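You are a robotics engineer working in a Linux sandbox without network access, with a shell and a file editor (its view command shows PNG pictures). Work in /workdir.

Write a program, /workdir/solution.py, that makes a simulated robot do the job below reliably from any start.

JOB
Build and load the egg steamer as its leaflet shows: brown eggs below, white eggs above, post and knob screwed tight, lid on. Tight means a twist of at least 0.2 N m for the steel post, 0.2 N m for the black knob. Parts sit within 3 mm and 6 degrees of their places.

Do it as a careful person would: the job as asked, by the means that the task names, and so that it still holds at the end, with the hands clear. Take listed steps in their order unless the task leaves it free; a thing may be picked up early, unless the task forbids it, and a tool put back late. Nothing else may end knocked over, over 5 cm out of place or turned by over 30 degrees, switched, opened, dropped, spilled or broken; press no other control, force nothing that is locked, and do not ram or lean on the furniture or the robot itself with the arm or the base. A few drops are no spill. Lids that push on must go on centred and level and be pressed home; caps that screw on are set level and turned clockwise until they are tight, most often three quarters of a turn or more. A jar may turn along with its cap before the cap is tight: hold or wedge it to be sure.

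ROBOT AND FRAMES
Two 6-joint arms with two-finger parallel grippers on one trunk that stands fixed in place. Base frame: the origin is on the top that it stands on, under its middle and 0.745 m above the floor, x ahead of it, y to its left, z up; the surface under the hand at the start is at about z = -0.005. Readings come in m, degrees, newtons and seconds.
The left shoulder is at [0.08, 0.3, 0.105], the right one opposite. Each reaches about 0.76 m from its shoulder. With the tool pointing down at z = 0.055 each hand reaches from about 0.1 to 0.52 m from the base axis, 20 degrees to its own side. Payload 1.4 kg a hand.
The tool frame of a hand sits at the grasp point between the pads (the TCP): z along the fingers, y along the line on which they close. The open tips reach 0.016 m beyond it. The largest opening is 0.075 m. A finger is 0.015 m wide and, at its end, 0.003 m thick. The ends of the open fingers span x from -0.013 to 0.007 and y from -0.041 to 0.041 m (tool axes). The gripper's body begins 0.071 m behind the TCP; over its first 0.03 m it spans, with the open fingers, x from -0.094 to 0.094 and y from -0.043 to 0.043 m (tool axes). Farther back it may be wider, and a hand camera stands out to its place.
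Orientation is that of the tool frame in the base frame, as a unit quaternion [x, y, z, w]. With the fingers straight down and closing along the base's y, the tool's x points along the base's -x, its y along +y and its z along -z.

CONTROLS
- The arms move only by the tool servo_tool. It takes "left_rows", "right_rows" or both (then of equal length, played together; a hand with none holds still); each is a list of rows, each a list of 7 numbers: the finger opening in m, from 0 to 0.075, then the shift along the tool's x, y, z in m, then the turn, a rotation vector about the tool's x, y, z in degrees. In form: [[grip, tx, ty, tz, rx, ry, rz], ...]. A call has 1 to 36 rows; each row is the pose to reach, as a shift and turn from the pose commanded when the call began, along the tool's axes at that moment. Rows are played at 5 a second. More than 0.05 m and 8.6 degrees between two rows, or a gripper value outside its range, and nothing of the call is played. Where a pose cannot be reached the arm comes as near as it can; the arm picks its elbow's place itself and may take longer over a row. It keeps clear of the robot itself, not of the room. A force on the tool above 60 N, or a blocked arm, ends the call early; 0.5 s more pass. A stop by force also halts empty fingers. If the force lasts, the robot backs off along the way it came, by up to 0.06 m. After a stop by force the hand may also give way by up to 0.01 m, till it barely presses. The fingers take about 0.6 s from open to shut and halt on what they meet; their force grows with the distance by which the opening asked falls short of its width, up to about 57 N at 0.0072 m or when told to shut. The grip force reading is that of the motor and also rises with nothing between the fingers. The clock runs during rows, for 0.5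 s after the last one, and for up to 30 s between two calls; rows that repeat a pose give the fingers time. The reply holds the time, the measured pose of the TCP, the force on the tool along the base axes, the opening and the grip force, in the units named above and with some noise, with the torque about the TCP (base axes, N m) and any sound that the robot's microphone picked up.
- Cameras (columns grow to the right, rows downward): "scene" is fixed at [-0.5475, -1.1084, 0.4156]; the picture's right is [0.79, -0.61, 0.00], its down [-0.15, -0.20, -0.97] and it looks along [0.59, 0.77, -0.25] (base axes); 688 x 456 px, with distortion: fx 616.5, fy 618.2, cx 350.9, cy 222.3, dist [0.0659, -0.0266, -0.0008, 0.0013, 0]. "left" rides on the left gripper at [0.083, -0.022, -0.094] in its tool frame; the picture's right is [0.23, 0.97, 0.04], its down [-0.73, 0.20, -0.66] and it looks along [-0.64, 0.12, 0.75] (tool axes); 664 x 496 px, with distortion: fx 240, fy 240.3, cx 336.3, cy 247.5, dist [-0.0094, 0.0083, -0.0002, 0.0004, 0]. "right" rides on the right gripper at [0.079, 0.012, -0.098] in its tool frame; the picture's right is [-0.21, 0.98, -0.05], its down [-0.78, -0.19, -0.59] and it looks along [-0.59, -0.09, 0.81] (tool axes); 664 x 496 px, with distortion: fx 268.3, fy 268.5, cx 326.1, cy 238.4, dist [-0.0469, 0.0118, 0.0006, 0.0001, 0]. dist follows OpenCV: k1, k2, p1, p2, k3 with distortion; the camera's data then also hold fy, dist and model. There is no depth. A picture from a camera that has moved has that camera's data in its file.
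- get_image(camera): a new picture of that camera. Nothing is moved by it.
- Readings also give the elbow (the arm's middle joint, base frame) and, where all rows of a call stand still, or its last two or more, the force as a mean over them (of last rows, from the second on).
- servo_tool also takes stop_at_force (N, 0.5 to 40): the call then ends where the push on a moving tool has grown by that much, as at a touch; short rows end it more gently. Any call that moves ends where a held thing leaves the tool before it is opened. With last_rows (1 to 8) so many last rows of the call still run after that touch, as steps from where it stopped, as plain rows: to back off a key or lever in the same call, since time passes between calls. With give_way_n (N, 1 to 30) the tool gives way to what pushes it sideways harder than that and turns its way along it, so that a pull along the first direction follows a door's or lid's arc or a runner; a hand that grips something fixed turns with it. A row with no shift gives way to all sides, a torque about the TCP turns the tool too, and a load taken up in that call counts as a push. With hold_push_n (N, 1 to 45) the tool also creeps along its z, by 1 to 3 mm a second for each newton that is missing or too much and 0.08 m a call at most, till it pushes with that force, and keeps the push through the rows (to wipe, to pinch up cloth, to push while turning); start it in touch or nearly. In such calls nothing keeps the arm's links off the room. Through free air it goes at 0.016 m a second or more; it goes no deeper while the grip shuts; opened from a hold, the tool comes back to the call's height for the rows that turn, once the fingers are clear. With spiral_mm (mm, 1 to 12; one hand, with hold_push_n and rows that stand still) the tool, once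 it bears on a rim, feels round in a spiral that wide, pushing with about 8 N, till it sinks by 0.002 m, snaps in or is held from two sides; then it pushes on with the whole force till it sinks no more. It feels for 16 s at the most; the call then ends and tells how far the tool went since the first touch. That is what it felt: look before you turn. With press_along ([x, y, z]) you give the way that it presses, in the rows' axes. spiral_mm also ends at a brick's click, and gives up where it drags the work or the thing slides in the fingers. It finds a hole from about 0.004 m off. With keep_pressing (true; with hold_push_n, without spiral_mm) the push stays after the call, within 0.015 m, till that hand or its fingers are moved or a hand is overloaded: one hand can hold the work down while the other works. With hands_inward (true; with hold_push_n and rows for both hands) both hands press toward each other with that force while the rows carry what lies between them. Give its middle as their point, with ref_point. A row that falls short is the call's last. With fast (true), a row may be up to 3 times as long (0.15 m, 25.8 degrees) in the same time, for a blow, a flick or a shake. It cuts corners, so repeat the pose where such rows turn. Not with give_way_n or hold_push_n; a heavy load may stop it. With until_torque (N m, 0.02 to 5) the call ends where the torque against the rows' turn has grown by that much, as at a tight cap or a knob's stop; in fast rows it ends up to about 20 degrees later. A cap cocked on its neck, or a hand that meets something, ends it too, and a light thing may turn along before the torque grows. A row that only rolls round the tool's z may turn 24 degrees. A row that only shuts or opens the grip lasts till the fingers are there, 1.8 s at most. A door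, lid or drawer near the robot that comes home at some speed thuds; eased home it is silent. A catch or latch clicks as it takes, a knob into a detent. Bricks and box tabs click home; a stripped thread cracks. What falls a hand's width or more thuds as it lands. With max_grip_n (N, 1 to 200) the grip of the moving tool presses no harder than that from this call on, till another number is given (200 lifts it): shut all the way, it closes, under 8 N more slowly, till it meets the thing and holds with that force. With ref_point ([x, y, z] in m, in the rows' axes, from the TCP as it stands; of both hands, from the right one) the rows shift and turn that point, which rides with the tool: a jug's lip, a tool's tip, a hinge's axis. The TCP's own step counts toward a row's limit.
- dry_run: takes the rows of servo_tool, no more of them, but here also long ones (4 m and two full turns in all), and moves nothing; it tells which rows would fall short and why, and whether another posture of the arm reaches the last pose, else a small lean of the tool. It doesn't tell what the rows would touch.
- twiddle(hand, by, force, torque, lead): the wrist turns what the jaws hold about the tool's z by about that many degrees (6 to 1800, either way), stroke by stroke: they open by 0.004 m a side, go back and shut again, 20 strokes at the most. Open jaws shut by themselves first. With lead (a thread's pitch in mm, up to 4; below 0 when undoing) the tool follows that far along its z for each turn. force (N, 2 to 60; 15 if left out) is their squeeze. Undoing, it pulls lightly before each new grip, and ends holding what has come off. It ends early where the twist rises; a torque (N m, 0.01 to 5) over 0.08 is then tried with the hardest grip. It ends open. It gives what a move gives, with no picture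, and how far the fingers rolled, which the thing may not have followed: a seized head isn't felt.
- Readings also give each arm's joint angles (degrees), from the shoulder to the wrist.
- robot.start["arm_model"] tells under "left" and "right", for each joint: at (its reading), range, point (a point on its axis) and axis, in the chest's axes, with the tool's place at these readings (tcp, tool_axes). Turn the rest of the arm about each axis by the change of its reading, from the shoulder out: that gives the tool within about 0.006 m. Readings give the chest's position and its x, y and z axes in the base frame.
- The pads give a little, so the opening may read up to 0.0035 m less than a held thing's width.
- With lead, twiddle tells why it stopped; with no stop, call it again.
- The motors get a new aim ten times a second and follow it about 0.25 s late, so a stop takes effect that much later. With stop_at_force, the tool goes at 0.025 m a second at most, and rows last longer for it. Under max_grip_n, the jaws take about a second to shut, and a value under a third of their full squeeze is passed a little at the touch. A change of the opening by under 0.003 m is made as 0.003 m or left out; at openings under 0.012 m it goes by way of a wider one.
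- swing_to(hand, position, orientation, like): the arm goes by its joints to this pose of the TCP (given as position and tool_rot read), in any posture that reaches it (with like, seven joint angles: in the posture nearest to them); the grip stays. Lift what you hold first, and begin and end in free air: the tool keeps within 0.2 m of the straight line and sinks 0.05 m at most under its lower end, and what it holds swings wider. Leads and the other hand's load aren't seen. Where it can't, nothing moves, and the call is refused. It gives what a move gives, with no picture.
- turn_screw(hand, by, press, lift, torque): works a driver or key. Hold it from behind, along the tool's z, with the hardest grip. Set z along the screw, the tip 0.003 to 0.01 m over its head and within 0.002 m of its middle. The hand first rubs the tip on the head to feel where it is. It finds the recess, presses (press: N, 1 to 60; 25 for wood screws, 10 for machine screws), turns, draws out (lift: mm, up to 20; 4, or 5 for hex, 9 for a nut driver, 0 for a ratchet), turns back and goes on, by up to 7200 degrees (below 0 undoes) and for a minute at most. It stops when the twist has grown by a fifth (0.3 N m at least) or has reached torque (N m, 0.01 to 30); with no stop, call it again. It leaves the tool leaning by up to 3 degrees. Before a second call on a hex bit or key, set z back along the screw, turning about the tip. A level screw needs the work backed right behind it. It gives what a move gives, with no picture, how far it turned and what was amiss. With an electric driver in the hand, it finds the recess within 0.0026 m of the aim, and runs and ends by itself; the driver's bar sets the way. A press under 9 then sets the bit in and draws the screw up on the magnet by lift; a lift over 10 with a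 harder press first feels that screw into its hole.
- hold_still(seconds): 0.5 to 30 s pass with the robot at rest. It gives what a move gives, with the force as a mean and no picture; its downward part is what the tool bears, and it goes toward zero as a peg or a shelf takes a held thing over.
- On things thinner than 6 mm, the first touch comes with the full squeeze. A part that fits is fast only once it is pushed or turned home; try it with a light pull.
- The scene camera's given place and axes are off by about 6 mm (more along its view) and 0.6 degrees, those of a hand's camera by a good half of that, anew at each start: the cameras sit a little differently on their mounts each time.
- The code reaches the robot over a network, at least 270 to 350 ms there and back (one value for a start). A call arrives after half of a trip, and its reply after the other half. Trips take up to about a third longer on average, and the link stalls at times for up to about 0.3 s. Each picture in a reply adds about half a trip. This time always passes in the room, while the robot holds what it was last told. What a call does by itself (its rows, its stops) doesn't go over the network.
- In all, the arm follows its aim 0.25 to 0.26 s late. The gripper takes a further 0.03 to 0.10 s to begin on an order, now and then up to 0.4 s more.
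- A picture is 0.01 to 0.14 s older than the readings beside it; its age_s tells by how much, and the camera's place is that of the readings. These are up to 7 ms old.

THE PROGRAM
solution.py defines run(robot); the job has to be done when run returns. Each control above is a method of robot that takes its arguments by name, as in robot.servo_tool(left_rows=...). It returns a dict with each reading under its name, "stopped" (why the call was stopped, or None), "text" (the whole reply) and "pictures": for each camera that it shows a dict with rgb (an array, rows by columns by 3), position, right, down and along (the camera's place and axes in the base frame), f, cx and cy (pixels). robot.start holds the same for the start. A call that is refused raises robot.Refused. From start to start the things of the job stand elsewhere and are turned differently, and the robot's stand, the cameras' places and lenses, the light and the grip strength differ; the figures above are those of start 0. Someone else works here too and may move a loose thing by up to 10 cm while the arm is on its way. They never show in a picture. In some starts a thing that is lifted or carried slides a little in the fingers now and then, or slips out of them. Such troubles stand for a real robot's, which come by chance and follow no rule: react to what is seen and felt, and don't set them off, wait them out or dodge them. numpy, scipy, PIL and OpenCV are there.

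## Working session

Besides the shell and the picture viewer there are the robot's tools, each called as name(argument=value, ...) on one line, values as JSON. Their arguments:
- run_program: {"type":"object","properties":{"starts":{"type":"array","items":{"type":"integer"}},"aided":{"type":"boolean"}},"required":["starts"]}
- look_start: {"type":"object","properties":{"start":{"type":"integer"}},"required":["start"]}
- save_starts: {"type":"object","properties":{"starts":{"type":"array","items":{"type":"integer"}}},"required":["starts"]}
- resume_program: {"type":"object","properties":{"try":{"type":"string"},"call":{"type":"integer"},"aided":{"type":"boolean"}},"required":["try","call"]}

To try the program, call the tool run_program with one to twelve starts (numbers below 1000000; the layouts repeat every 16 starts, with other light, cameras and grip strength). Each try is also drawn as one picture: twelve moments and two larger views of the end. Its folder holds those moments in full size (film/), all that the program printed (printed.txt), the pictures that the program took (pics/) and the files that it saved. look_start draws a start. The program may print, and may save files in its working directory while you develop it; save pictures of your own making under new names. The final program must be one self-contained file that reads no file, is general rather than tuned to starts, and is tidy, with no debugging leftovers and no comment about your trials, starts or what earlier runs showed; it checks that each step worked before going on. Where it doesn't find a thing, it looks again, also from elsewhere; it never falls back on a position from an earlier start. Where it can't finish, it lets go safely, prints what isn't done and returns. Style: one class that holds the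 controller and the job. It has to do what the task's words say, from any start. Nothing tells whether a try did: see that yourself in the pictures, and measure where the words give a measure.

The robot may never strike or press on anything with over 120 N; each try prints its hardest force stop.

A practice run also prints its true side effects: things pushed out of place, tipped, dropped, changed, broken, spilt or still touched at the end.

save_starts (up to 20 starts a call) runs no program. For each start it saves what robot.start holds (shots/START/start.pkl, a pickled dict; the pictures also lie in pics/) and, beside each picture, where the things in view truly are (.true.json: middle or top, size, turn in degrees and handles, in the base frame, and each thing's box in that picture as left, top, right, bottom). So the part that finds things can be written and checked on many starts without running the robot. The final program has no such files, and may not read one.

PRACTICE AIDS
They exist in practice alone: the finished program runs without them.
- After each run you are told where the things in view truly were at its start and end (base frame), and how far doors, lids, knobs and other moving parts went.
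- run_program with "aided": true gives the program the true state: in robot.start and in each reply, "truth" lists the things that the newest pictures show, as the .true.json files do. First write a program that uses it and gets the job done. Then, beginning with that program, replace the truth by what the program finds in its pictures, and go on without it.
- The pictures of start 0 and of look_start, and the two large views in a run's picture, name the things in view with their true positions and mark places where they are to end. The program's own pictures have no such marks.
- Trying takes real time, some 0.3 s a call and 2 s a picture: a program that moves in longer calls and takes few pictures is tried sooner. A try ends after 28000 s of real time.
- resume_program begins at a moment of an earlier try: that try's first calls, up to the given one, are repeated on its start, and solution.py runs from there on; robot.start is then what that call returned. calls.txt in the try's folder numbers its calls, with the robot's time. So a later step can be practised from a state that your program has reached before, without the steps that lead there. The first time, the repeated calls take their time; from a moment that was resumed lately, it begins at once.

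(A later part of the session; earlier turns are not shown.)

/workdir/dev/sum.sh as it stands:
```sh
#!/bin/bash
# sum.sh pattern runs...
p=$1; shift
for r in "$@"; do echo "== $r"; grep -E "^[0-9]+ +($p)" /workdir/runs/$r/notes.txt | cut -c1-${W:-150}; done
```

```bash
cd /workdir; df -h . /tmp; free -m; ls runs | tail -20; du -sh runs; wc -l src/*; cat build.sh; cat dev/s.sh
```

```text
Filesystem      Size  Used Avail Use% Mounted on
/dev/vda        252G  6.5G   75G   8% /
/dev/vda        252G  6.5G   75G   8% /
               total        used        free      shared  buff/cache   available
Mem:            3984         316        3464          13         430        3668
Swap:              0           0           0
019_start62
020_start53
021_start31
022_start31
023_start47
023_start51
023_start57
023_start58
024_start47
024_start51
024_start57
024_start58
025_start47
025_start50
025_start52
025_start53
025_start54
025_start56
025_start59
025_start61
4.9G	runs
   129 src/a_geo.py
   211 src/b_shapes.py
   222 src/c_vision.py
    38 src/c_work.py
   279 src/d_state.py
   177 src/e_find.py
   129 src/f_move.py
   266 src/g_plan.py
   328 src/h_handle.py
   208 src/i_job.py
     4 src/z_run.py
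  1991 total
#!/bin/bash
# build.sh [experiment file]: dev build; without argument the final file
cd /workdir
if [ -n "$1" ]; then cat src/[a-x]_*.py dev/devtail.py "$1" > solution.py; else cat src/[a-z]_*.py | grep -v '^ *note(' > solution.py; fi
python3 -m py_compile solution.py && wc -l solution.py
#!/bin/bash
W=${W:-120} /workdir/dev/sum.sh 'PICK.*RELAY|PICK.* ([5-9]|[0-9][0-9])\.[0-9]* lean|PECKS.* ([5-9]|[0-9][0-9])$|RELOC|RECHECK|TROUBLE|TIGHT|LEAN|LOST|STOPPED|ADRIFT|MOVED' "$@"
```

```bash
cd /workdir; cat src/c_work*.py src/g_plan*.py
```

```text
# ---------------------------------------------------------------- how the arms move and the parts are held

DRAG = np.array([0.25, 0.5, 0.4, 0.3, 0.3, 0.3]) * DEG
RUN_UP = np.array([1.1, -1.8, -1.5, 0, 0, 1.3]) * DEG
STIFFNESS = np.array([80, 80, 80, 10, 10, 10]) * 1000
YAWS = np.arange(0, 360, 12) * DEG
LEANS = np.array([-125, -110, -90, -70, -60, -50, -42, -34, -25, -16, -8, 0, 8, 16, 24, 32, 40, 46, 52, 58, 64, 75, 90, 110]) * DEG
PARKED = (-60, 150, 240, 0, 26)
SURVEY = [(0, 300, 220, 0, 22, 0), (40, 260, 220, 0, 22, 0), (50, 220, 160, 20, 2, 75), (55, 200, 160, 90, 0, 75),
          (-25, 230, 160, 85, 0, 75), (0, 220, 135, 0, -6, 0), (40, 230, 160, -85, 0, 75), (-25, 220, 170, -85, 10, 75),
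          (-25, 250, 200, -25, 20, 0)]
SEARCH_SPOTS = [(x, y, 0) for x in (560, 120, 340) for y in (-440, -150, 150, 440)] + [(-40, -430, 0), (-40, 430, 0)]
MOST_LEAN = 72 * DEG
HEADROOM = 65
TIGHT = 0.2
ATTEMPTS = 7


def hold(points, depth, width, spare, force, weight, hover, entry, leeway=2.2):
    """Points of a part that may go between the pads and how far beyond the TCP, the jaws' figures, the part's
    rough weight in newtons, and how high the hand hovers over a grasp and the part over its seat."""
    return SimpleNamespace(points=np.array(points, float), depth=depth, width=width, spare=spare, force=force,
                           weight=weight, hover=hover, entry=entry, leeway=leeway)


HOLDS = {
    'rack': hold([(0, 0, 11.5)], 8.5, 20, 23, 30, 0.35, 25, 36),
    'post': hold([(0, 0, 38)], 10, 17, 22, 45, 0.65, 45, 22),
    'knob': hold([(0, 0, 11)], 8.5, 22.6, 22, 30, 0.1, 30, 22),
    'collar': hold([(0, 65.2, 62), (0, -65.2, 62)], 8.5, 2.8, 24, 45, 1.25, 32, 108),
    'lid': hold([(0, 0, 70.5)], 8.5, 26.2, 22, 45, 1.25, 25, 58),
    'egg': hold([(0, 0, -2)], 5, 41.6, 17, 10, 0.5, 48, 24),
    'egg any way round': hold([(0, 0, 0)], 7, 48, 24, 10, 0.5, 48, 24, 9),
}
SEAT_HEIGHTS = {'lower rack': 32.9, 'post': 47.5, 'collar': 31.8, 'upper rack': 100, 'knob': 115, 'lid': 68.6, 'egg': 19.8}
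STUD, SKIRT = 9.5, 7

    # ------------------------------------------------------------ keeping clear

    def set_clutter(self, heights):
        self.clutter = heights
        filled = heights[::2, ::2, None] > 3 + 6 * np.arange(52)
        self.clutter_gaps = 6 * ndimage.distance_transform_edt(~filled) - 6 * ndimage.distance_transform_edt(filled)

    def clutter_gap(self, points):
        cells = (points - np.r_[TABLE_GRID[0, 0], self.table + 3]) / 6
        return ndimage.map_coordinates(self.clutter_gaps, np.moveaxis(cells, -1, 0), order=1, mode='nearest')

    def held(self, hand):
        return next((thing for thing in self.things if thing.bearer == hand), None)

    def body(self, hand, q, opening, load=None):
        """Centres and radii of balls that fill a hand, its load and its forearm, for each posture."""
        balls = gripper_balls(opening, self.mount[hand][:3, 3])
        if load:
            hull = carry(inverse(self.tool(hand)) @ self.where(load), HULLS[load.kind] * self.scale)
            balls = np.vstack([balls, np.c_[hull, np.ones(len(hull))]])
        _, elbow, first, second = np.moveaxis(arm_points(hand, q), 1, 0)
        motor = second - 45 * (about(Z, q[:, 0]) @ about(Y, q[:, 1:4].sum(1)))[:, :3, 0]
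        arm = np.stack([motor] + [first + share * (elbow - first) for share in (0, 0.25, 0.5, 0.75, 1)], 1)
        return (np.concatenate([carry(self.tool(hand, q), balls[:, :3]), arm], 1),
                np.r_[balls[:, 3], 38, 38, 36, 36, 40, 50])

    def gap_to(self, things, points):
        gaps = np.full(points.shape[:-1], 99.)
        for thing in things:
            near = (np.abs(points - self.middle(thing)) < EXTENT[thing.kind] * self.scale + 55).all(-1)
            local = carry(inverse(self.where(thing)), points[near]) / self.scale
            gaps[near] = np.minimum(gaps[near], part_gap(thing.kind, local, filled=True) * self.scale)
        return gaps

    def robot_gap(self, hand, q, points, other_q):
        """Distance to the mast, the arms' feet and pedestals, the upper arm, the other arm and the side of the work area."""
        other_tool = tool_at(OTHER[hand], other_q)
        chain = np.vstack([arm_points(OTHER[hand], other_q), carry(other_tool, np.array([[-25, 0, -40], [45, 0, -95]]))])
        rods = [(0 * Z, 20 * Z, 66), (0 * Z, 95 * Z, 40), (0 * Z, 500 * Z - 120 * X, 43), (620 * Z, 620 * Z - 150 * X, 90)]
        rods += [(top - 90 * Z, top, 54) for top in SHOULDER.values()]
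        gaps = np.min([rod_gap(points, *rod) for rod in rods + list(zip(chain, chain[1:], (75, 90, 85, 85, 70)))], 0)
        shoulder, elbow = np.moveaxis(arm_points(hand, q)[:, None, :2], 2, 0)
        for end, radius in ((elbow, 42), (shoulder + Z, 56)):
            gaps[:, :-6] = np.minimum(gaps[:, :-6], rod_gap(points[:, :-6], shoulder, end, radius))
        x, y, z = np.moveaxis(points, -1, 0)
        feet = box_gap(np.abs(x - 60) - 37, np.abs(np.abs(y) - 300) - 106, z - 62) - 6
        fence = 130 + max([410] + [SIDE[hand] * self.middle(thing)[1] for thing in self.things])
        return np.minimum(np.minimum(gaps, feet) - self.caution, fence - SIDE[hand] * y)

    def hindrance(self, hand, tool, opening):
        """The cost of how closely the robot's own guard hems in a tool pose; near its body a dry run tells."""
        shifts = np.array([110 * Z, 60 * Z, 30 * Z, 0 * Z, 5 * X, 5 * Y, -5 * X, -5 * Y])
        q = np.clip(self.joints(hand, pose(shifts) @ tool), JOINT_LOW, JOINT_HIGH)
        points, radii = self.body(hand, q[1:4], opening)
        if (self.robot_gap(hand, q[1:4], points, posture(OTHER[hand], *PARKED)) - radii).min() > 10:
            return 0
        for known, cost in self.asked[hand]:
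            if np.abs(known - q[3]).max() < DEG:
                return cost
        if abs(self.jaws[hand] - opening) > 1:
            self.set_jaws(hand, opening)
        rows = self.rows(hand, [*np.linspace(self.aim[hand], q[0], 10), *q[1:]])
        text = self.robot.dry_run(**{hand + '_rows': rows})['text']
        short = np.isin(len(rows) + np.arange(-6, 1), [int(row) for row in re.findall(r'\d+', text.split('(')[0])])
        note('ASKED', hand, tool[:3, 3], tool[:3, 2], bearing(tool[:3, 0]) / DEG, (self.robot_gap(hand, q[1:4], points, posture(OTHER[hand], *PARKED)) - radii).min(), text[:150])
        self.asked[hand].append((q[3], np.inf if short[:3].any() else 2 * short.sum()))
        return self.asked[hand][-1][1]

    def room(self, hand, q, floor):
        """How much room an open hand, its load and its arm have in each posture, also over a level floor."""
        points, radii = self.body(hand, q, 75, self.held(hand))
        others = [thing for thing in self.things if thing.bearer != hand]
        return (np.min([self.gap_to(others, points), self.clutter_gap(points), points[..., 2] - self.table - floor,
                        self.robot_gap(hand, q, points, posture(OTHER[hand], *PARKED))], 0) - radii).min(1)

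    def standoff(self, hand, tool, distance):
        """A posture up to this far back and up from a tool pose."""
        backs = pose(np.outer(np.linspace(distance, 0, 6), unit(Z - tool[:3, 2])))
        q = np.clip(self.joints(hand, backs @ tool), JOINT_LOW, JOINT_HIGH)
        return q[np.argmax(np.minimum(self.room(hand, q, 0), 20) - np.arange(6))]

    def find_path(self, hand, goal):
        """A smooth path of the joints that keeps its distance from everything, or as much of it as its ends allow."""
        start, load = self.q[hand], self.held(hand)
        others = [thing for thing in self.things if thing is not load]

        def path(bows, count=44):
            s = np.linspace(0, 1, count)[:, None]
            return start + (goal - start) * s * s * (3 - 2 * s) + np.sin(np.pi * s * [1, 2, 3]) @ bows

        def rate(bows):
            q = path(bows)
            points, radii = self.body(hand, q, max(self.opening[hand], self.jaws[hand]), load)
            hard = np.min([self.gap_to(others, points), points[..., 2] - self.table,
                           self.robot_gap(hand, q, points, self.q[OTHER[hand]])], 0)
            gaps = np.array([hard, self.clutter_gap(points), points[..., 2] - self.table - HEADROOM]) - radii
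            ends = [gaps[:, [end]] - 2 + np.multiply.outer([0.25, 0.25, 0.5], np.linalg.norm(points - points[end], axis=2))
                    for end in (0, -1)]
            wanted = np.minimum(np.min(ends, 0), 26)
            crowding = (np.maximum(wanted - gaps, 0).max(2) ** 2).sum(1) @ [1, 0.3, 0.1]
            safe = (gaps[0] > np.minimum(gaps[0, [0, -1]].min(0) - 2.5, 0.35 * wanted[0])).all()
            beyond = np.maximum(min(2, *leeway(q[[0, -1]])) - leeway(q), 0)
            length = np.linalg.norm(np.diff(points[:, [0, -5]], axis=0), axis=2).sum() + 60 * np.abs(np.diff(q, axis=0)).sum()
            return length + crowding + 30 * beyond.sum(), safe and beyond.max() < 1, crowding < 50

        lifts = [np.outer([1, skew, 0.25], [0, -lift, -lift * share, 0, 0, 0]) * DEG
                 for lift in (4, 9, 16, 28) for share in (0, 1) for skew in (-0.4, 0, 0.4)] + [np.zeros((3, 6))]
        (cost, safe, roomy), bows = min(((rate(bows), bows) for bows in lifts), key=lambda trial: trial[0][0])
        for attempt in range(500):
            if safe and (roomy or attempt > 120):
                break
            nudge = np.outer(self.random.normal(size=3), self.random.normal(size=6) * [1, 1, 1, 2, 2, 2])
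            trial = bows + nudge * (self.random.random(6) < 0.5) * self.random.choice([0.7, 2, 6]) * DEG
            rating = rate(trial)
            if rating[0] < cost:
                (cost, safe, roomy), bows = rating, trial
        note('path', attempt, cost, safe, roomy)
        if not safe:
            raise RuntimeError(f'the {hand} arm has no free way')
        q = path(bows, 200)
        moves = np.hypot(np.linalg.norm(np.diff(tool_at(hand, q)[:, :3, 3], axis=0), axis=1) / 24,
                         np.linalg.norm(np.diff(q, axis=0), axis=1) / (9 * DEG))
        marks = np.r_[0, np.cumsum(moves)]
        eased = marks[-1] * (1 - np.cos(np.linspace(0, np.pi, 4 + int(marks[-1]))[1:])) / 2
        return np.array([np.interp(eased, marks, joint) for joint in q.T]).T

    # ------------------------------------------------------------ choosing grasps

    def rate_poses(self, hand, tools, thing, T, opening, lift, slack=0):
        """How awkward tool poses are at a thing that is at pose T, with the way straight up; infinite if impossible.

        The robot's own body is taken to be smaller by the slack."""
        q = self.joints(hand, raised(tools[:, None], np.array([0, 0.4, 1]) * lift))
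        room, costs = leeway(q).min(1), np.full(len(tools), np.inf)
        able = room > 1
        if not able.any():
            return costs
        q = q[able].reshape(-1, 6)
        points, radii = self.body(hand, q, opening)
        back = np.abs(carry(inverse(self.tool(hand, q[0])), points[0])[:, 2] - 12)
        others = [other for other in self.things if other is not thing and other.bearer not in list(SIDE)]
        floor = np.minimum(points[..., 2] - self.table, self.gap_to([o for o in others if o.kind == 'rack'], points))
        own = part_gap(thing.kind, carry(inverse(T), points[::3]).reshape(-1, 3) / self.scale) * self.scale
        floor[::3] = np.minimum(floor[::3], own.reshape(-1, len(radii)))
        guard = self.robot_gap(hand, q, points, posture(OTHER[hand], *PARKED))
        around = np.minimum(self.gap_to([o for o in others if o.kind != 'rack'], points), guard + slack)
        shares = np.array([(floor - radii) / np.clip(0.2 * back - 1, 0.5, 14), (around - radii) / np.minimum(7 + 0.1 * back, 18),
                           (self.clutter_gap(points) - radii) / np.minimum(7 + 0.1 * back, 18)])
        crowding = np.clip(1 - shares.reshape(3, able.sum(), -1).min(2), 0, None)
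        costs[able] = np.where(crowding[:2].max(0) < 0.85, 10 * (crowding[:2] ** 2).sum(0) + 10 * np.log1p(crowding[2] ** 2)
                               + 4 * np.exp(-room[able] / 5), np.inf)
        costs[able] += 0.01 * slack * np.maximum(10 - (guard - radii).reshape(able.sum(), -1).min(1), 0)
        for barred in self.barred[hand]:
            costs[able] += 12 * np.exp(-((q[::3] - barred) ** 2).sum(1) / (25 * DEG) ** 2)
        return costs

    def jaw_gap(self, thing, loosely=False):
        """The opening with which to close in on a thing, or just to let it loose."""
        return min(75, thing.hold.width * self.scale + thing.hold.spare - 7 * (loosely and thing.kind == 'egg'))

    def grasps(self, hand, thing, T, slack):
        """The best grasp, or close to the robot the best few, as cost and tool pose, for each lean of the tool."""
        grip, lying = thing.hold, tilt(T) > 20 * DEG
        squared = T @ about(Z, bearing(T[2])) if grip is HOLDS[thing.kind] else pose(T[:3, 3])
        leaning = pose(grip.points[:, None] * self.scale) @ about(Y, -LEANS) @ FINGERS_DOWN @ pose(-grip.depth * Z)
        tools = squared @ about(Z, YAWS) @ leaning.reshape(-1, 1, 4, 4)
        askew = np.abs(tools[..., 2, 1])
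        tried = (tools[..., 2, 2] < -0.4) & (askew < (0.45 if thing.kind == 'egg' else 0.15))
        costs = np.full(tried.shape, np.inf)
        costs[tried] = self.rate_poses(hand, tools[tried], thing, T, self.jaw_gap(thing), self.hover(thing, T), slack)
        costs += 6 * askew * lying + 2 * (1 + tools[..., 2, 2])
        count = 4 if slack and T[0, 3] < 200 else 1
        return [(row[i], poses[i]) for row, poses in zip(costs, tools) for i in np.argsort(row)[:count] if np.isfinite(row[i])]

    def hover(self, thing, T):
        return thing.hold.hover * self.scale * (0.6 if thing.kind == 'post' and tilt(T) > 1 else 1)

    def placing(self, hand, thing, grasp, seat):
        """The best way, as cost and the thing's pose, to bring it to a seat with this grasp (tool in thing's frame)."""
        T = self.frame(seat.bearer) @ seat.pose
        turns = seat.turns
        if tilt(T) > 0.3 and thing.hold is HOLDS[thing.kind]:
            turns = bearing(T[2]) - bearing(grasp[:3, 1]) + np.array([-90, 90]) * DEG
        poses = T @ about(Z, turns)
        costs = self.rate_poses(hand, poses @ grasp, thing, T, self.jaw_gap(thing, loosely=True), seat.lift)
        return costs.min(), poses[costs.argmin()]

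    def plan(self, thing, seat, stop=None):
        """The best way to take a thing to a seat in one go, from where it is or from a stop."""
        T, slack = (self.frame(stop.bearer) @ stop.pose, 0) if stop else (self.where(thing), 20)
        best = SimpleNamespace(cost=np.inf, thing=thing, seat=seat)
        laid_aside = thing.kind == 'egg' and seat.bearer == 'table' and tilt(seat.pose) > 1
        thing.hold = HOLDS['egg any way round' if laid_aside else thing.kind]
        options = [(cost, hand, tool) for hand in SIDE for cost, tool in self.grasps(hand, thing, T, slack)]
        for cost, hand, tool in sorted(options, key=lambda option: option[0]):
            grasp = inverse(T) @ tool
            if cost < best.cost and (tilt(seat.pose) > 0.3 or tilt(grasp @ FINGERS_DOWN) < MOST_LEAN):
                cost += self.placing(hand, thing, grasp, seat)[0]
                if cost < best.cost and slack:
                    cost += self.hindrance(hand, tool, self.jaw_gap(thing))
                if cost < best.cost:
                    best = SimpleNamespace(cost=cost, thing=thing, seat=seat, hand=hand, grasp=grasp, hold=thing.hold)
        return best

    def seat(self, kind, bearer, T, turns=YAWS, final=True):
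        """A place for a part: its pose at scale 1 on the table or another part, and how it may be turned there."""
        return SimpleNamespace(bearer=bearer, pose=pose(T[:3, 3] * self.scale, T[:3, :3]), turns=turns, final=final,
                               lift=(25 if bearer == 'table' else HOLDS[kind].entry) * self.scale)

    def free_seats(self, thing, count):
        """Random bare places on the table where a thing can stand or lie."""
        spots = np.c_[self.random.uniform([120, -480], [480, 480], (1500, 2)), np.full(1500, self.table + 8)]
        others = [other for other in self.things if other is not thing]
        room = np.min([self.clutter_gap(spots), *(level(spots - shoulder) - 120 for shoulder in SHOULDER.values()),
                       *(level(spots - self.middle(other)) - EXTENT[other.kind] * self.scale for other in others)], 0)
        room -= EXTENT[thing.kind] * self.scale
        for spot in self.random.choice(spots[room >= min(np.sort(room)[-40], 15)], count):
            lying = thing.kind in ('post', 'egg') and tilt(self.where(thing)) > 1 and self.random.random() < 0.7
            yield self.seat(thing.kind, 'table', pose(spot * [1, 1, 0] / self.scale) @ about(Z, self.random.choice(YAWS))
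                            @ self.random.choice(rest_poses(thing.kind, lying)), final=False)

    def stops(self, thing, seat):
        """Places, with their costs, where a thing may wait for a new grasp. An egg does best aslant in its own hole."""
        if thing.kind == 'egg':
            for slant, heading in itertools.product((35, 50, 65, 85), YAWS):
                T = pose(seat.pose[:3, 3] / self.scale) @ about(Z, heading) @ about(Y, slant * DEG)
                if T[:2, 2] @ unit(T[:2, 3]) > -0.6:
                    yield 1 + slant / 40, self.seat('egg', seat.bearer, T, final=False)
        for stop in self.free_seats(thing, 400):
            yield 16 if thing.kind == 'egg' else 4, stop

    def plan_relay(self, plan):
        """The first leg of a way to a plan's seat with a stop between, if that beats the plan."""
        best = plan
        for tried, (onward, stop) in enumerate(self.stops(plan.thing, plan.seat)):
            if best.cost < max(onward, 3.5 + 0.04 * tried):
                break
            onward += self.plan(plan.thing, plan.seat, stop).cost
            if onward < best.cost:
                leg = self.plan(plan.thing, stop)
                leg.cost += onward
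                best = leg if leg.cost < best.cost else best
        return best

    def choose(self, things, seats):
        """Shares the seats out among the things and gives the plan to begin with."""
        if things[0].bearer != 'table':
            things, seats = things[:1], [min(seats, key=lambda seat: apart(seat.pose, things[0].pose))]
        plans = [[self.plan(thing, seat) for seat in seats] for thing in things]
        pairs = zip(*linear_sum_assignment([[min(plan.cost, 40) for plan in row] for row in plans]))
        plan = min((plans[i][j] for i, j in pairs), key=lambda plan: plan.cost)
        return plan if plan.cost < 5 else self.plan_relay(plan)

    def plan_stroke(self, thing, height):
        """The hand, first grasp and span of the best clockwise stroke on a screw that is gripped at this height."""
        T, strokes = self.where(thing), [(np.inf, None, None, 0)]
        for hand, lean in itertools.product(SIDE, (0, 8, -8, 16, -16, 28, -28, 42)):
            grasps = pose(Z * height) @ about(Z, -YAWS) @ about(Y, -lean * DEG) @ FINGERS_DOWN @ pose(-10 * Z)
            costs = self.rate_poses(hand, T @ grasps, thing, T, self.jaw_gap(thing), 22) + abs(lean) / 12
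            wrist = self.joints(hand, T @ grasps)[:, 5]
            for first, count in itertools.product(range(len(YAWS)), range(5, 16, 2)):
                run = (first + np.arange(count)) % len(YAWS)
                if np.abs(np.diff(wrist[run])).max() < 1:
                    strokes.append((costs[run].max() + 30 / count, hand, grasps[first], YAWS[count - 1]))
        return min(strokes, key=lambda stroke: stroke[0])[1:]
```

```bash
cd /workdir; cat src/f_move*.py src/h_handle*.py
```

```text
    # ------------------------------------------------------------ moving

    def start_motion(self):
        self.aim, self.jaws, self.adrift = dict(self.q), dict(self.opening), {}
        self.ways, self.sag = ({hand: np.zeros(6) for hand in SIDE} for _ in range(2))
        self.random = np.random.default_rng(0)
        self.forget_mishaps()
        self.set_clutter(np.full(TABLE_GRID.shape[:2], 70.))
        for hand in SIDE:
            self.rest(hand)

    def forget_mishaps(self):
        """Drops the extra distance kept from the robot's body, the postures that are shunned and what dry runs told."""
        self.caution = 0
        self.barred, self.asked = ({hand: [] for hand in SIDE} for _ in range(2))

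    def command(self, control, **arguments):
        self.take_reading(getattr(self.robot, control)(**arguments))
        return self.reading

    def rest(self, hand):
        """Puts the command where the arm is, so that it is known again and presses on nothing."""
        self.aim[hand] = np.clip(self.q[hand] + self.sag[hand], JOINT_LOW, JOINT_HIGH)
        self.ways[hand], self.adrift[hand], T = np.zeros(6), False, tool_at(hand, self.aim[hand])
        try:
            self.command('swing_to', hand=hand, position=(T[:3, 3] / 1000).tolist(),
                         orientation=Rotation.from_matrix(T[:3, :3]).as_quat().tolist())
        except self.robot.Refused:
            note('ADRIFT')
            self.adrift[hand] = True

    def rows(self, hand, aims):
        moves = [untwist(T) for T in inverse(tool_at(hand, self.aim[hand])) @ tool_at(hand, np.array(aims))]
        return [np.r_[np.clip(self.jaws[hand], 0, 75) / 1000, move[:3] / 1000, move[3:] / DEG].tolist() for move in moves]

    def send(self, hand, aims, **options):
        """Plays joint commands as rows. Gives what stopped them, if anything did."""
        steps = [self.aim[hand]]
        for aim in np.clip(aims, JOINT_LOW, JOINT_HIGH):
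            move = untwist(inverse(tool_at(hand, steps[-1])) @ tool_at(hand, aim))
            count = 1 + int(max(np.linalg.norm(move[:3]) / 42, np.linalg.norm(move[3:]) / (8 * DEG)))
            steps += list(np.linspace(steps[-1], aim, count + 1)[1:])
        for part in np.array_split(steps[1:], 1 + len(steps) // 36):
            reply = self.command('servo_tool', **{hand + '_rows': self.rows(hand, part)}, **options)
            self.aim[hand] = part[-1]
            trouble = reply['stopped'] or next((reply[key] for key in reply if 'out of reach' in key), None)
            if trouble:
                note('STOPPED', self.q[hand] / DEG, self.q[OTHER[hand]] / DEG)
                self.rest(hand)
                if reply['stopped'] or 'meet' in trouble or np.abs(self.q[hand] - part[-1]).max() > 12 * DEG:
                    return trouble
        return ''

    def play(self, hand, aims, **options):
        """Plays joint commands. It cuts short an end that the robot's guard bars, and backs off if it is stopped."""
        way, trouble = np.vstack([self.aim[hand], aims]), self.send(hand, aims, **options)
        if 'meet' in trouble and np.abs(self.q[hand] - way[-1]).max() < 10 * DEG:
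            trouble = self.send(hand, way[-1:], **options)
        if trouble:
            reached = np.abs(way - self.q[hand]).max(1).argmin()
            self.send(hand, way[max(reached - 4, 0):max(reached, 1)][::-1])
            self.caution += 3 * ('meet' in trouble)
            self.give_up(hand, f'was stopped: {trouble}')

    def give_up(self, hand, reason):
        self.barred[hand].append(self.q[hand])
        raise RuntimeError(f'the {hand} hand {reason}')

    def trace(self, hand, path, push=0):
        """Leads the joints through these readings, allowing for their friction, the load and a push downward in newtons."""
        aims, last, load = [], self.q[hand], self.held(hand)
        weight = load.hold.weight * self.scale ** 3 if load else 0
        centre = carry(inverse(self.tool(hand)), self.middle(load)) if load else np.zeros(3)
        for q in path:
            moving, J = np.abs(q - last) > 0.5 * DEG, jacobian(hand, q)
            self.ways[hand], last = np.where(moving, np.sign(q - last), self.ways[hand]), np.where(moving, q, last)
            torques = (weight - push) * J[2] + weight * np.cross(tool_at(hand, q)[:3, :3] @ centre, Z) @ J[3:]
            aims.append(q + self.sag[hand] + self.ways[hand] * DRAG + torques / STIFFNESS)
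        self.play(hand, aims)

    def glide(self, hand, T, step=8, push=0):
        """Moves the tool straight to a pose; gives how far it ends from there."""
        here = self.tool(hand)
        move = untwist(inverse(here) @ T)
        count = 1 + int(max(np.linalg.norm(move[:3]) / step, np.linalg.norm(move[3:]) / (4 * DEG)))
        self.trace(hand, self.joints(hand, np.array([here @ twist(move * (i + 1) / count) for i in range(count)])), push)
        note('glide', self.tool(hand)[:3, 3] - T[:3, 3], 'dq', (self.q[hand] - self.joints(hand, T)) / DEG, 'F', self.reading[hand + '_contact_force'])
        return self.tool(hand)[:3, 3] - T[:3, 3]

    def approach(self, hand, T):
        """Comes down on a pose with a run-up of every joint, so that friction holds each back as it did last time."""
        q, run_up = self.joints(hand, T), RUN_UP.copy()
        J = jacobian(hand, q)[:2]
        run_up[3:5] = np.clip(np.linalg.solve(J[:, 3:5], -J @ run_up), -4 * DEG, 4 * DEG)
        self.trace(hand, q + np.outer([1, 1, 0.65, 0.3, 0], run_up))
        note('approach', self.tool(hand)[:3, 3] - T[:3, 3], 'dq', (self.q[hand] - q) / DEG, 'sag', self.sag[hand] / DEG, 'F', self.reading[hand + '_contact_force'])
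        return self.tool(hand)[:3, 3] - T[:3, 3]

    def settle(self, hand, T, within=0.6):
        """Brings the tool to a pose in free air and learns how far the joints fall short there."""
        sag = self.sag[hand]
        for _ in range(5):
            miss = self.approach(hand, T)
            if miss[2] > 2.5 and self.reading[hand + '_contact_force'][2] > 8:
                self.sag[hand] = sag
                self.give_up(hand, 'touches something')
            self.sag[hand] = np.clip(self.sag[hand] + 0.85 * (self.joints(hand, T) - self.q[hand]), -2 * DEG, 2 * DEG)
            if level(miss) < within and abs(miss[2]) < 2 * within:
                break

    def set_jaws(self, hand, opening, force=200):
        self.jaws[hand] = opening
        self.play(hand, [self.aim[hand]] * 3, max_grip_n=force)

    def let_go(self, hand, opening):
        """Takes the strain off the arm, so that it doesn't jump, and opens the jaws."""
        self.ways[hand] = np.zeros(6)
        self.trace(hand, [self.q[hand]] * 2)
        self.set_jaws(hand, opening)

    def travel(self, hand, goal):
        self.trace(hand, [*self.find_path(hand, goal), goal])
        if self.adrift[hand]:
            self.rest(hand)

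    def park(self, hand):
        if np.abs(self.q[hand] - posture(hand, *PARKED)).max() > 5 * DEG:
            self.travel(hand, posture(hand, *PARKED))

    # ------------------------------------------------------------ looking round

    def tour(self):
        """Pictures the table with both hands, and finds on the way how their cameras sit."""
        views = []
        for hand in SIDE:
            for *figures, self.jaws[hand] in SURVEY:
                self.travel(hand, posture(hand, *figures))
                views.append(self.view(hand))
            self.park(hand)
            own = views[-len(SURVEY):]
            self.sight_fingers([view for view in own if view.opening > 70])
            self.sight_fingers([view for view in own if view.opening < 5])
            for view in own:
                view.free = gripper_mask(view, self.lens_mount(hand), view.opening)
        return views

    def survey(self):
        views = self.tour()
        self.base = self.base or self.find_base(views)
        if not self.base:
            for spot in np.array(SEARCH_SPOTS, float):
                self.base = self.base or self.find_base(self.look_about(spot, 120, 2))
            raise RuntimeError('the steamer base did not show at first sight')
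        self.seek_missing(views)
        self.map_clutter(views)
        for name, count in KIT.items():
            while len(self.named(name)) < count and self.search(name, SEARCH_SPOTS):
                pass

    def vantage(self, spot, radius, earlier, low):
        """Pictures the area about a spot from where a hand sees it well, and otherwise than earlier views did."""
        area, options = spot + np.vstack([ring(radius * share, 0, 8)[:, :3] for share in (0.3, 1)]), []
        for hand in SIDE:
            inward, lens = -SIDE[hand] * bearing(spot - SHOULDER[hand]) / DEG, self.first_views[hand]
            q = posture(hand, *self.random.uniform([inward - 40, 170, 70, -90, -15], [inward + 40, 520, 270, 90, 70], (1500, 5)).T)
            q = q[leeway(q) > 4]
            cameras, lens.free = self.tool(hand, q) @ self.lens_mount(hand), gripper_mask(lens, self.lens_mount(hand), 75)
            seen, sights = carry(inverse(cameras), area), cameras[:, :3, 3] - spot
            merits = (in_picture(lens, project(lens, seen)) & (seen[..., 2] > 20)).mean(1) ** 2
            merits *= (self.room(hand, q, 30 if low else HEADROOM) > 26) / (np.linalg.norm(sights, axis=1) + 60)
            merits *= level(unit(sights)) ** (2 * low) * (0.1 if self.held(hand) else 1) * (np.abs(q[:, 0]) < 105 * DEG)
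            for view in earlier:
                merits *= np.minimum(0.1 + np.linalg.norm(unit(sights) - unit(view.given[:3, 3] - spot), axis=1), 0.8)
            options.append((merits.max(), hand, q[merits.argmax()]))
        merit, hand, q = max(options, key=lambda option: option[0])
        if merit > 0:
            self.park(OTHER[hand])
            self.jaws[hand] = 0 if self.held(hand) else 75
            self.travel(hand, q)
        return self.view(hand)

    def look_about(self, spot, radius, count, low=False):
        views = []
        for _ in range(count):
            views.append(self.vantage(spot, radius, views, low))
        return views

    def search(self, name, spots):
        """Looks for one more part of this name about each spot in turn."""
        for spot in np.array(spots, float):
            views = self.look_about(spot, 120, 2 if len(spots) > 1 else 3)
            self.map_edges(views)
            for thing in self.seek(views, name, 1, grid_about(spot[0] + [-190, 190], spot[1] + [-190, 190])):
                under = level(TABLE_GRID - self.middle(thing)[:2]) < EXTENT[thing.kind] * self.scale + 12
                self.set_clutter(np.where(under, np.minimum(self.clutter, 19 * (thing.kind == 'egg')), self.clutter))
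                return thing
        return None

    def relocate(self, thing, keep=False):
        """Looks for a thing that is not where it was. If it shows nowhere near, it is forgotten or kept as an obstacle."""
        note('RELOCATE', thing.name, self.middle(thing), thing.doubts)
        if thing.bearer != 'table' and self.recheck(thing):
            thing.doubts += 1
            return
        self.things.remove(thing)
        self.search_spots = [self.middle(thing) * [1, 1, 0]] + SEARCH_SPOTS
        found = self.search(thing.name, self.search_spots[:1])
        if found:
            found.doubts = thing.doubts + (apart(self.where(found), self.where(thing)) < 10)
        elif keep:
            thing.doubts += 1
            self.things.append(thing)

    def sight(self, view, thing):
        """Updates a thing, which may have slid, from a picture. Tells if it is there, or None if that doesn't show."""
        root = thing
        while not isinstance(root.bearer, str):
            root = root.bearer
        freedom = resting_spread(root.kind, tilt(root.pose) > 0.3) if root.bearer == 'table' else SLIDE_IN_HAND
        rolls = root.kind == 'egg' and root.bearer != 'table'
        before, best, top, verdict = self.snapshot(), None, SUPPORT[thing.kind] - 0.1 * rolls, False
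        for slide, handicap in ((0.3, 0), (2.5, 0.04), (8, 0.1), (9, 0.13)):
            self.loosen(root.key, freedom * (slide / 4) ** 2 + rolls * spread(0, 0.4 * slide ** 2))
            fit = self.measure(view, thing, widely=slide > 8)
            if fit is None or fit.share < 0.5 or fit.support - handicap > SUPPORT[thing.kind] - 0.2:
                verdict = None
            if fit is None or fit.share < 0.25:
                break
            note(' sight', thing.name, slide, fit.support, fit.share, fit.strain)
            if fit.support - handicap > top and fit.strain < 25:
                best, top = (fit, self.snapshot()), fit.support - handicap
            if top > (0.88 if root.bearer == 'table' else 0.8) or (slide > 1 and root is not thing and EXTENT[thing.kind] < 50):
                break
            if slide > 5 and not rolls and (best or fit.share < 0.5):
                break
        self.value, self.covariance = best[1] if best else before
        if best:
            best[0].accept()
        return True if best else verdict

    def look(self, hand, *things):
        self.latest = self.view(hand)
        return [self.sight(self.latest, thing) for thing in things]

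    def steamer(self):
        """The large parts of the steamer as far as it is built."""
        return [self.base] + self.seated('glass collar') + self.seated('egg rack')

    def rethink(self, views, thing, guesses):
        """Puts a thing at that guess of pose and covariance which the pictures bear out best, favouring the first."""
        merits = []
        for T, covariance in guesses:
            before = self.snapshot()
            self.put(thing, thing.bearer, T, covariance)
            merit = self.follow(views, thing, finely=True) + 0.05 * (not merits)
            merits.append(merit - (tilt(inverse(T) @ self.where(thing)) > 30 * DEG))
            self.value, self.covariance = before
        note('rethink', thing.name, np.array(merits))
        self.put(thing, thing.bearer, *guesses[np.argmax(merits)])
        return self.follow(views, thing)

    def find_steamer(self, lost=False):
        """Finds how the steamer is turned and, if it is lost, where it has gone. Gives the pictures taken."""
        T = self.where(self.base)
        views = self.look_about(self.middle(self.steamer()[-1]), 120 if lost else 80, 2 + lost)
        if lost:
            self.map_edges(views)
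            spots = grid_about(T[0, 3] + [-150, 150], T[1, 3] + [-150, 150])
            cells = peaks(self.score_table(views, 'base', False, spots)[0], 5)
            places = [T] + [pose((*spots[cell], self.table), T[:3, :3]) for cell in cells]
            self.rethink(views, self.base, [(place, resting_spread('base', False)) for place in places])
        turned = self.where(self.base) @ about(Z, self.handle_turn(views, self.base))
        self.put(self.base, 'table', turned, resting_spread('base', False, 2))
        self.follow(views, self.base)
        return views

    def find_stance(self, views, egg):
        """Finds whether an egg stands or lies, and where its tip points."""
        upright = pose(self.where(egg)[:3, 3])
        tipped = upright @ about(Z, np.arange(8) * 45 * DEG)[:, None] @ about(Y, np.array([45, 90, 135]) * DEG)
        return self.rethink(views, egg, [(T, resting_spread('egg', T is not upright or egg.bearer != 'table'))
                                         for T in (upright, *tipped.reshape(-1, 4, 4))])

    def recheck(self, thing):
        """Finds the steamer anew and looks from several sides at a part that should be on it. Tells if it is."""
        views = self.find_steamer(lost=True) + self.look_about(self.middle(thing), EXTENT[thing.kind], 2, low=True)
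        if thing.kind == 'egg':
            support, thing.studied = self.find_stance(views, thing), True
        else:
            support = self.rethink(views, thing, [(self.where(thing) @ rest, spread(1.5, 3)) for rest in rest_poses(thing.kind, False)])
        note('RECHECK', thing.name, support, show_view(self, views[0]), show_view(self, views[-1]))
        return support > SUPPORT[thing.kind] - 0.1

    def study(self, thing):
        """Looks at an egg that doesn't stand from several sides, to tell its tip from its blunt end."""
        if thing.kind == 'egg' and tilt(self.where(thing)) > 12 * DEG and not thing.studied:
            self.find_stance(self.look_about(self.middle(thing), 30, 3), thing)
            thing.studied = True

    # ------------------------------------------------------------ handling

    def inspect(self, hand, thing, close):
        """Looks at a thing and its neighbours and finds those again that have gone. Tells if all was in place."""
        near = [other for other in self.things if other.bearer == 'table' and other not in (thing, self.base)
                and not other.doubts and apart(self.where(other), self.where(thing)) < 220]
        shown = self.look(hand, thing, *near)
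        if close and not thing.doubts and thing.bearer == 'table':
            shown[0] = bool(shown[0])
        gone = [other for other, there in zip([thing] + near, shown) if there is False]
        for other in gone:
            self.relocate(other, keep=other is not thing)
        return not gone

    def grips(self, hand, thing):
        return self.opening[hand] > 0.2 * thing.hold.width

    def pick(self, plan):
        """Closes in on a thing, looking on the way, and lifts it. Tells if it is in the hand."""
        hand, thing, planned = plan.hand, plan.thing, self.where(plan.thing)
        grip = thing.hold = plan.hold
        hover, views = self.hover(thing, planned), []
        note('PICK', thing.name, hand, plan.cost, 'lean', tilt(plan.grasp @ FINGERS_DOWN) / DEG, 'RELAY' * (plan.seat.bearer == 'table'))
        self.park(OTHER[hand])
        self.jaws[hand] = self.jaw_gap(thing)
        for rise in (70, 0):
            self.travel(hand, self.standoff(hand, raised(self.where(thing) @ plan.grasp, hover), rise))
            if not self.inspect(hand, thing, close=not rise):
                return False
            views.append(self.latest)
            if thing.kind == 'egg' and thing.bearer == 'table' and not rise and not thing.studied:
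                self.find_stance(views, thing)
                thing.pose = thing.pose @ about(Z, untwist(inverse(self.where(thing)) @ planned)[5])
            if apart(self.where(thing), planned) > 6 or tilt(inverse(planned) @ self.where(thing)) > 10 * DEG:
                return False
        self.settle(hand, raised(self.where(thing) @ plan.grasp, hover), 2.5)
        self.glide(hand, raised(self.where(thing) @ plan.grasp, 20))
        self.settle(hand, raised(self.where(thing) @ plan.grasp, 6), 1)
        if self.look(hand, thing)[0] is not False or thing.doubts:
            self.approach(hand, self.where(thing) @ plan.grasp)
            self.set_jaws(hand, 0, grip.force)
        note('gripped', self.opening[hand], grip.width * self.scale, self.reading[hand + '_grip_force'])
        tool, T = self.tool(hand), self.where(thing)
        if not self.grips(hand, thing) or abs(self.opening[hand] - grip.width * self.scale) > grip.leeway:
            self.set_jaws(hand, self.jaw_gap(thing))
            self.barred[hand].append(self.q[hand])
            self.glide(hand, raised(tool, hover))
            self.relocate(thing)
            return False
        off_centre = carry(inverse(tool) @ T @ plan.grasp, grip.depth * Z)[1]
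        self.put(thing, hand, pose(-off_centre * tool[:3, 1]) @ T, spread((0.7, 0.3, 0.7), 1.5), 8 * Z)
        self.glide(hand, raised(tool, hover))
        self.look(hand, thing)
        return True

    def grasp_on(self, thing):
        """The tool's pose in the frame of the thing that it holds."""
        return inverse(self.where(thing)) @ self.tool(thing.bearer)

    def has_slid(self, plan):
        now, planned = inverse(self.grasp_on(plan.thing)), inverse(plan.grasp)
        return tilt(plan.grasp @ now) > 8 * DEG or np.linalg.norm(carry(now - planned, plan.thing.hold.points.mean(0))) > 8

    def tool_for(self, plan, height):
        """The tool pose that holds a plan's thing at this height over its seat."""
        if not self.grips(plan.hand, plan.thing) or self.has_slid(plan):
            raise RuntimeError(f'the {plan.thing.name} has slipped')
        return raised(self.frame(plan.seat.bearer) @ plan.pose, height) @ self.grasp_on(plan.thing)

    def nearest_stop(self, plan):
        """The best stop that a held thing can be taken to as it is held."""
        return min(itertools.islice(self.stops(plan.thing, plan.seat), 200), key=lambda stop: stop[0] + self.placing(
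            plan.hand, plan.thing, self.grasp_on(plan.thing), stop[1])[0])[1]

    def bring_over(self, plan, retry=True):
        """Carries a thing over its seat or, if it has slid so that it can't go there, over a stop."""
        hand, thing = plan.hand, plan.thing
        cost, T = self.placing(hand, thing, self.grasp_on(thing), plan.seat)
        if not np.isfinite(cost) and not self.has_slid(plan):
            cost, T = self.placing(hand, thing, plan.grasp, plan.seat)
        if not np.isfinite(cost):
            plan.seat = self.nearest_stop(plan)
            cost, T = self.placing(hand, thing, self.grasp_on(thing), plan.seat)
        plan.grasp, plan.pose = self.grasp_on(thing), inverse(self.frame(plan.seat.bearer)) @ T
        self.travel(hand, self.joints(hand, self.tool_for(plan, plan.seat.lift)))
        shown = self.look(hand, thing, *self.steamer(), *(self.seated('white egg') or self.seated('brown egg')))[1:]
        if retry and plan.seat.bearer != 'table' and False in shown and True not in shown:
            note('LOST STEAMER')
            self.find_steamer(lost=True)
            self.bring_over(plan, retry=False)

    def lower(self, plan, height):
        """Brings a thing down to a height just over its seat and lines it up there by sight."""
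        self.glide(plan.hand, self.tool_for(plan, min(height + 16, plan.seat.lift)))
        self.settle(plan.hand, self.tool_for(plan, height + 1), 1)
        self.look(plan.hand, plan.thing, *self.steamer())
        self.settle(plan.hand, self.tool_for(plan, height))

    def release(self, plan):
        hand, thing, T = plan.hand, plan.thing, self.where(plan.thing)
        self.put(thing, plan.seat.bearer, T, spread(1.5, 2))
        self.let_go(hand, self.jaw_gap(thing, loosely=True))
        self.glide(hand, raised(self.tool(hand), self.hover(thing, T)))

    def set_down(self, plan):
        """Stands or lays a thing on a bare seat."""
        self.lower(plan, 5)
        self.approach(plan.hand, self.tool_for(plan, -1.5))
        self.release(plan)

    def next_plan(self, name, seats):
        loose = [thing for thing in self.named(name) if not thing.seat]
        loose = [thing for thing in loose if thing.bearer != 'table'] or loose or [self.search(name, self.search_spots)]
        if not loose[0]:
            raise RuntimeError(f'no {name} is to be seen')
        for thing in loose:
            self.study(thing)
        plan = self.choose(loose, seats)
        if not np.isfinite(plan.cost):
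            self.forget_mishaps()
            self.relocate(plan.thing, keep=True)
            raise RuntimeError(f'neither hand can take the {name}')
        return plan

    def fetch(self, name, seats):
        """Brings a part of this name over one of the seats, with a stop for a new grasp if need be."""
        for _ in range(12):
            if not any(map(self.held, SIDE)):
                self.errand = self.next_plan(name, seats)
                if not self.pick(self.errand):
                    continue
            self.bring_over(self.errand)
            if self.errand.seat.final:
                return self.errand
            self.put_aside(self.errand)
        raise RuntimeError(f'the {name} could not be picked up')

    def put_aside(self, plan):
        self.set_down(plan)
        self.put(plan.thing, plan.seat.bearer, self.frame(plan.seat.bearer) @ plan.pose,
                 resting_spread(plan.thing.kind, tilt(plan.pose) > 0.3))
        plan.thing.studied = False

    def thread_on(self, plan, top, depth=4):
        """Pecks a part onto a stud or rim whose top it meets this high over its seat, till it sinks in."""
        self.lower(plan, top + 3)
        lead = np.zeros(3)
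        for peck in range(24):
            spot = 0.45 * np.sqrt(max(0, peck - 1)) * turn(Z * 2.4 * peck)[:, 0]
            miss = self.approach(plan.hand, pose(spot + lead) @ self.tool_for(plan, top - depth))
            if miss[2] < depth / 2:
                note('PECKS', plan.thing.name, peck + 1)
                return
            lead = np.clip(lead - 0.6 * (miss + lead), -2.5, 2.5) * [1, 1, 0]
        self.glide(plan.hand, self.tool_for(plan, plan.seat.lift))
        self.find_steamer(lost=True)
        raise RuntimeError(f'the {plan.thing.name} does not go on')
```

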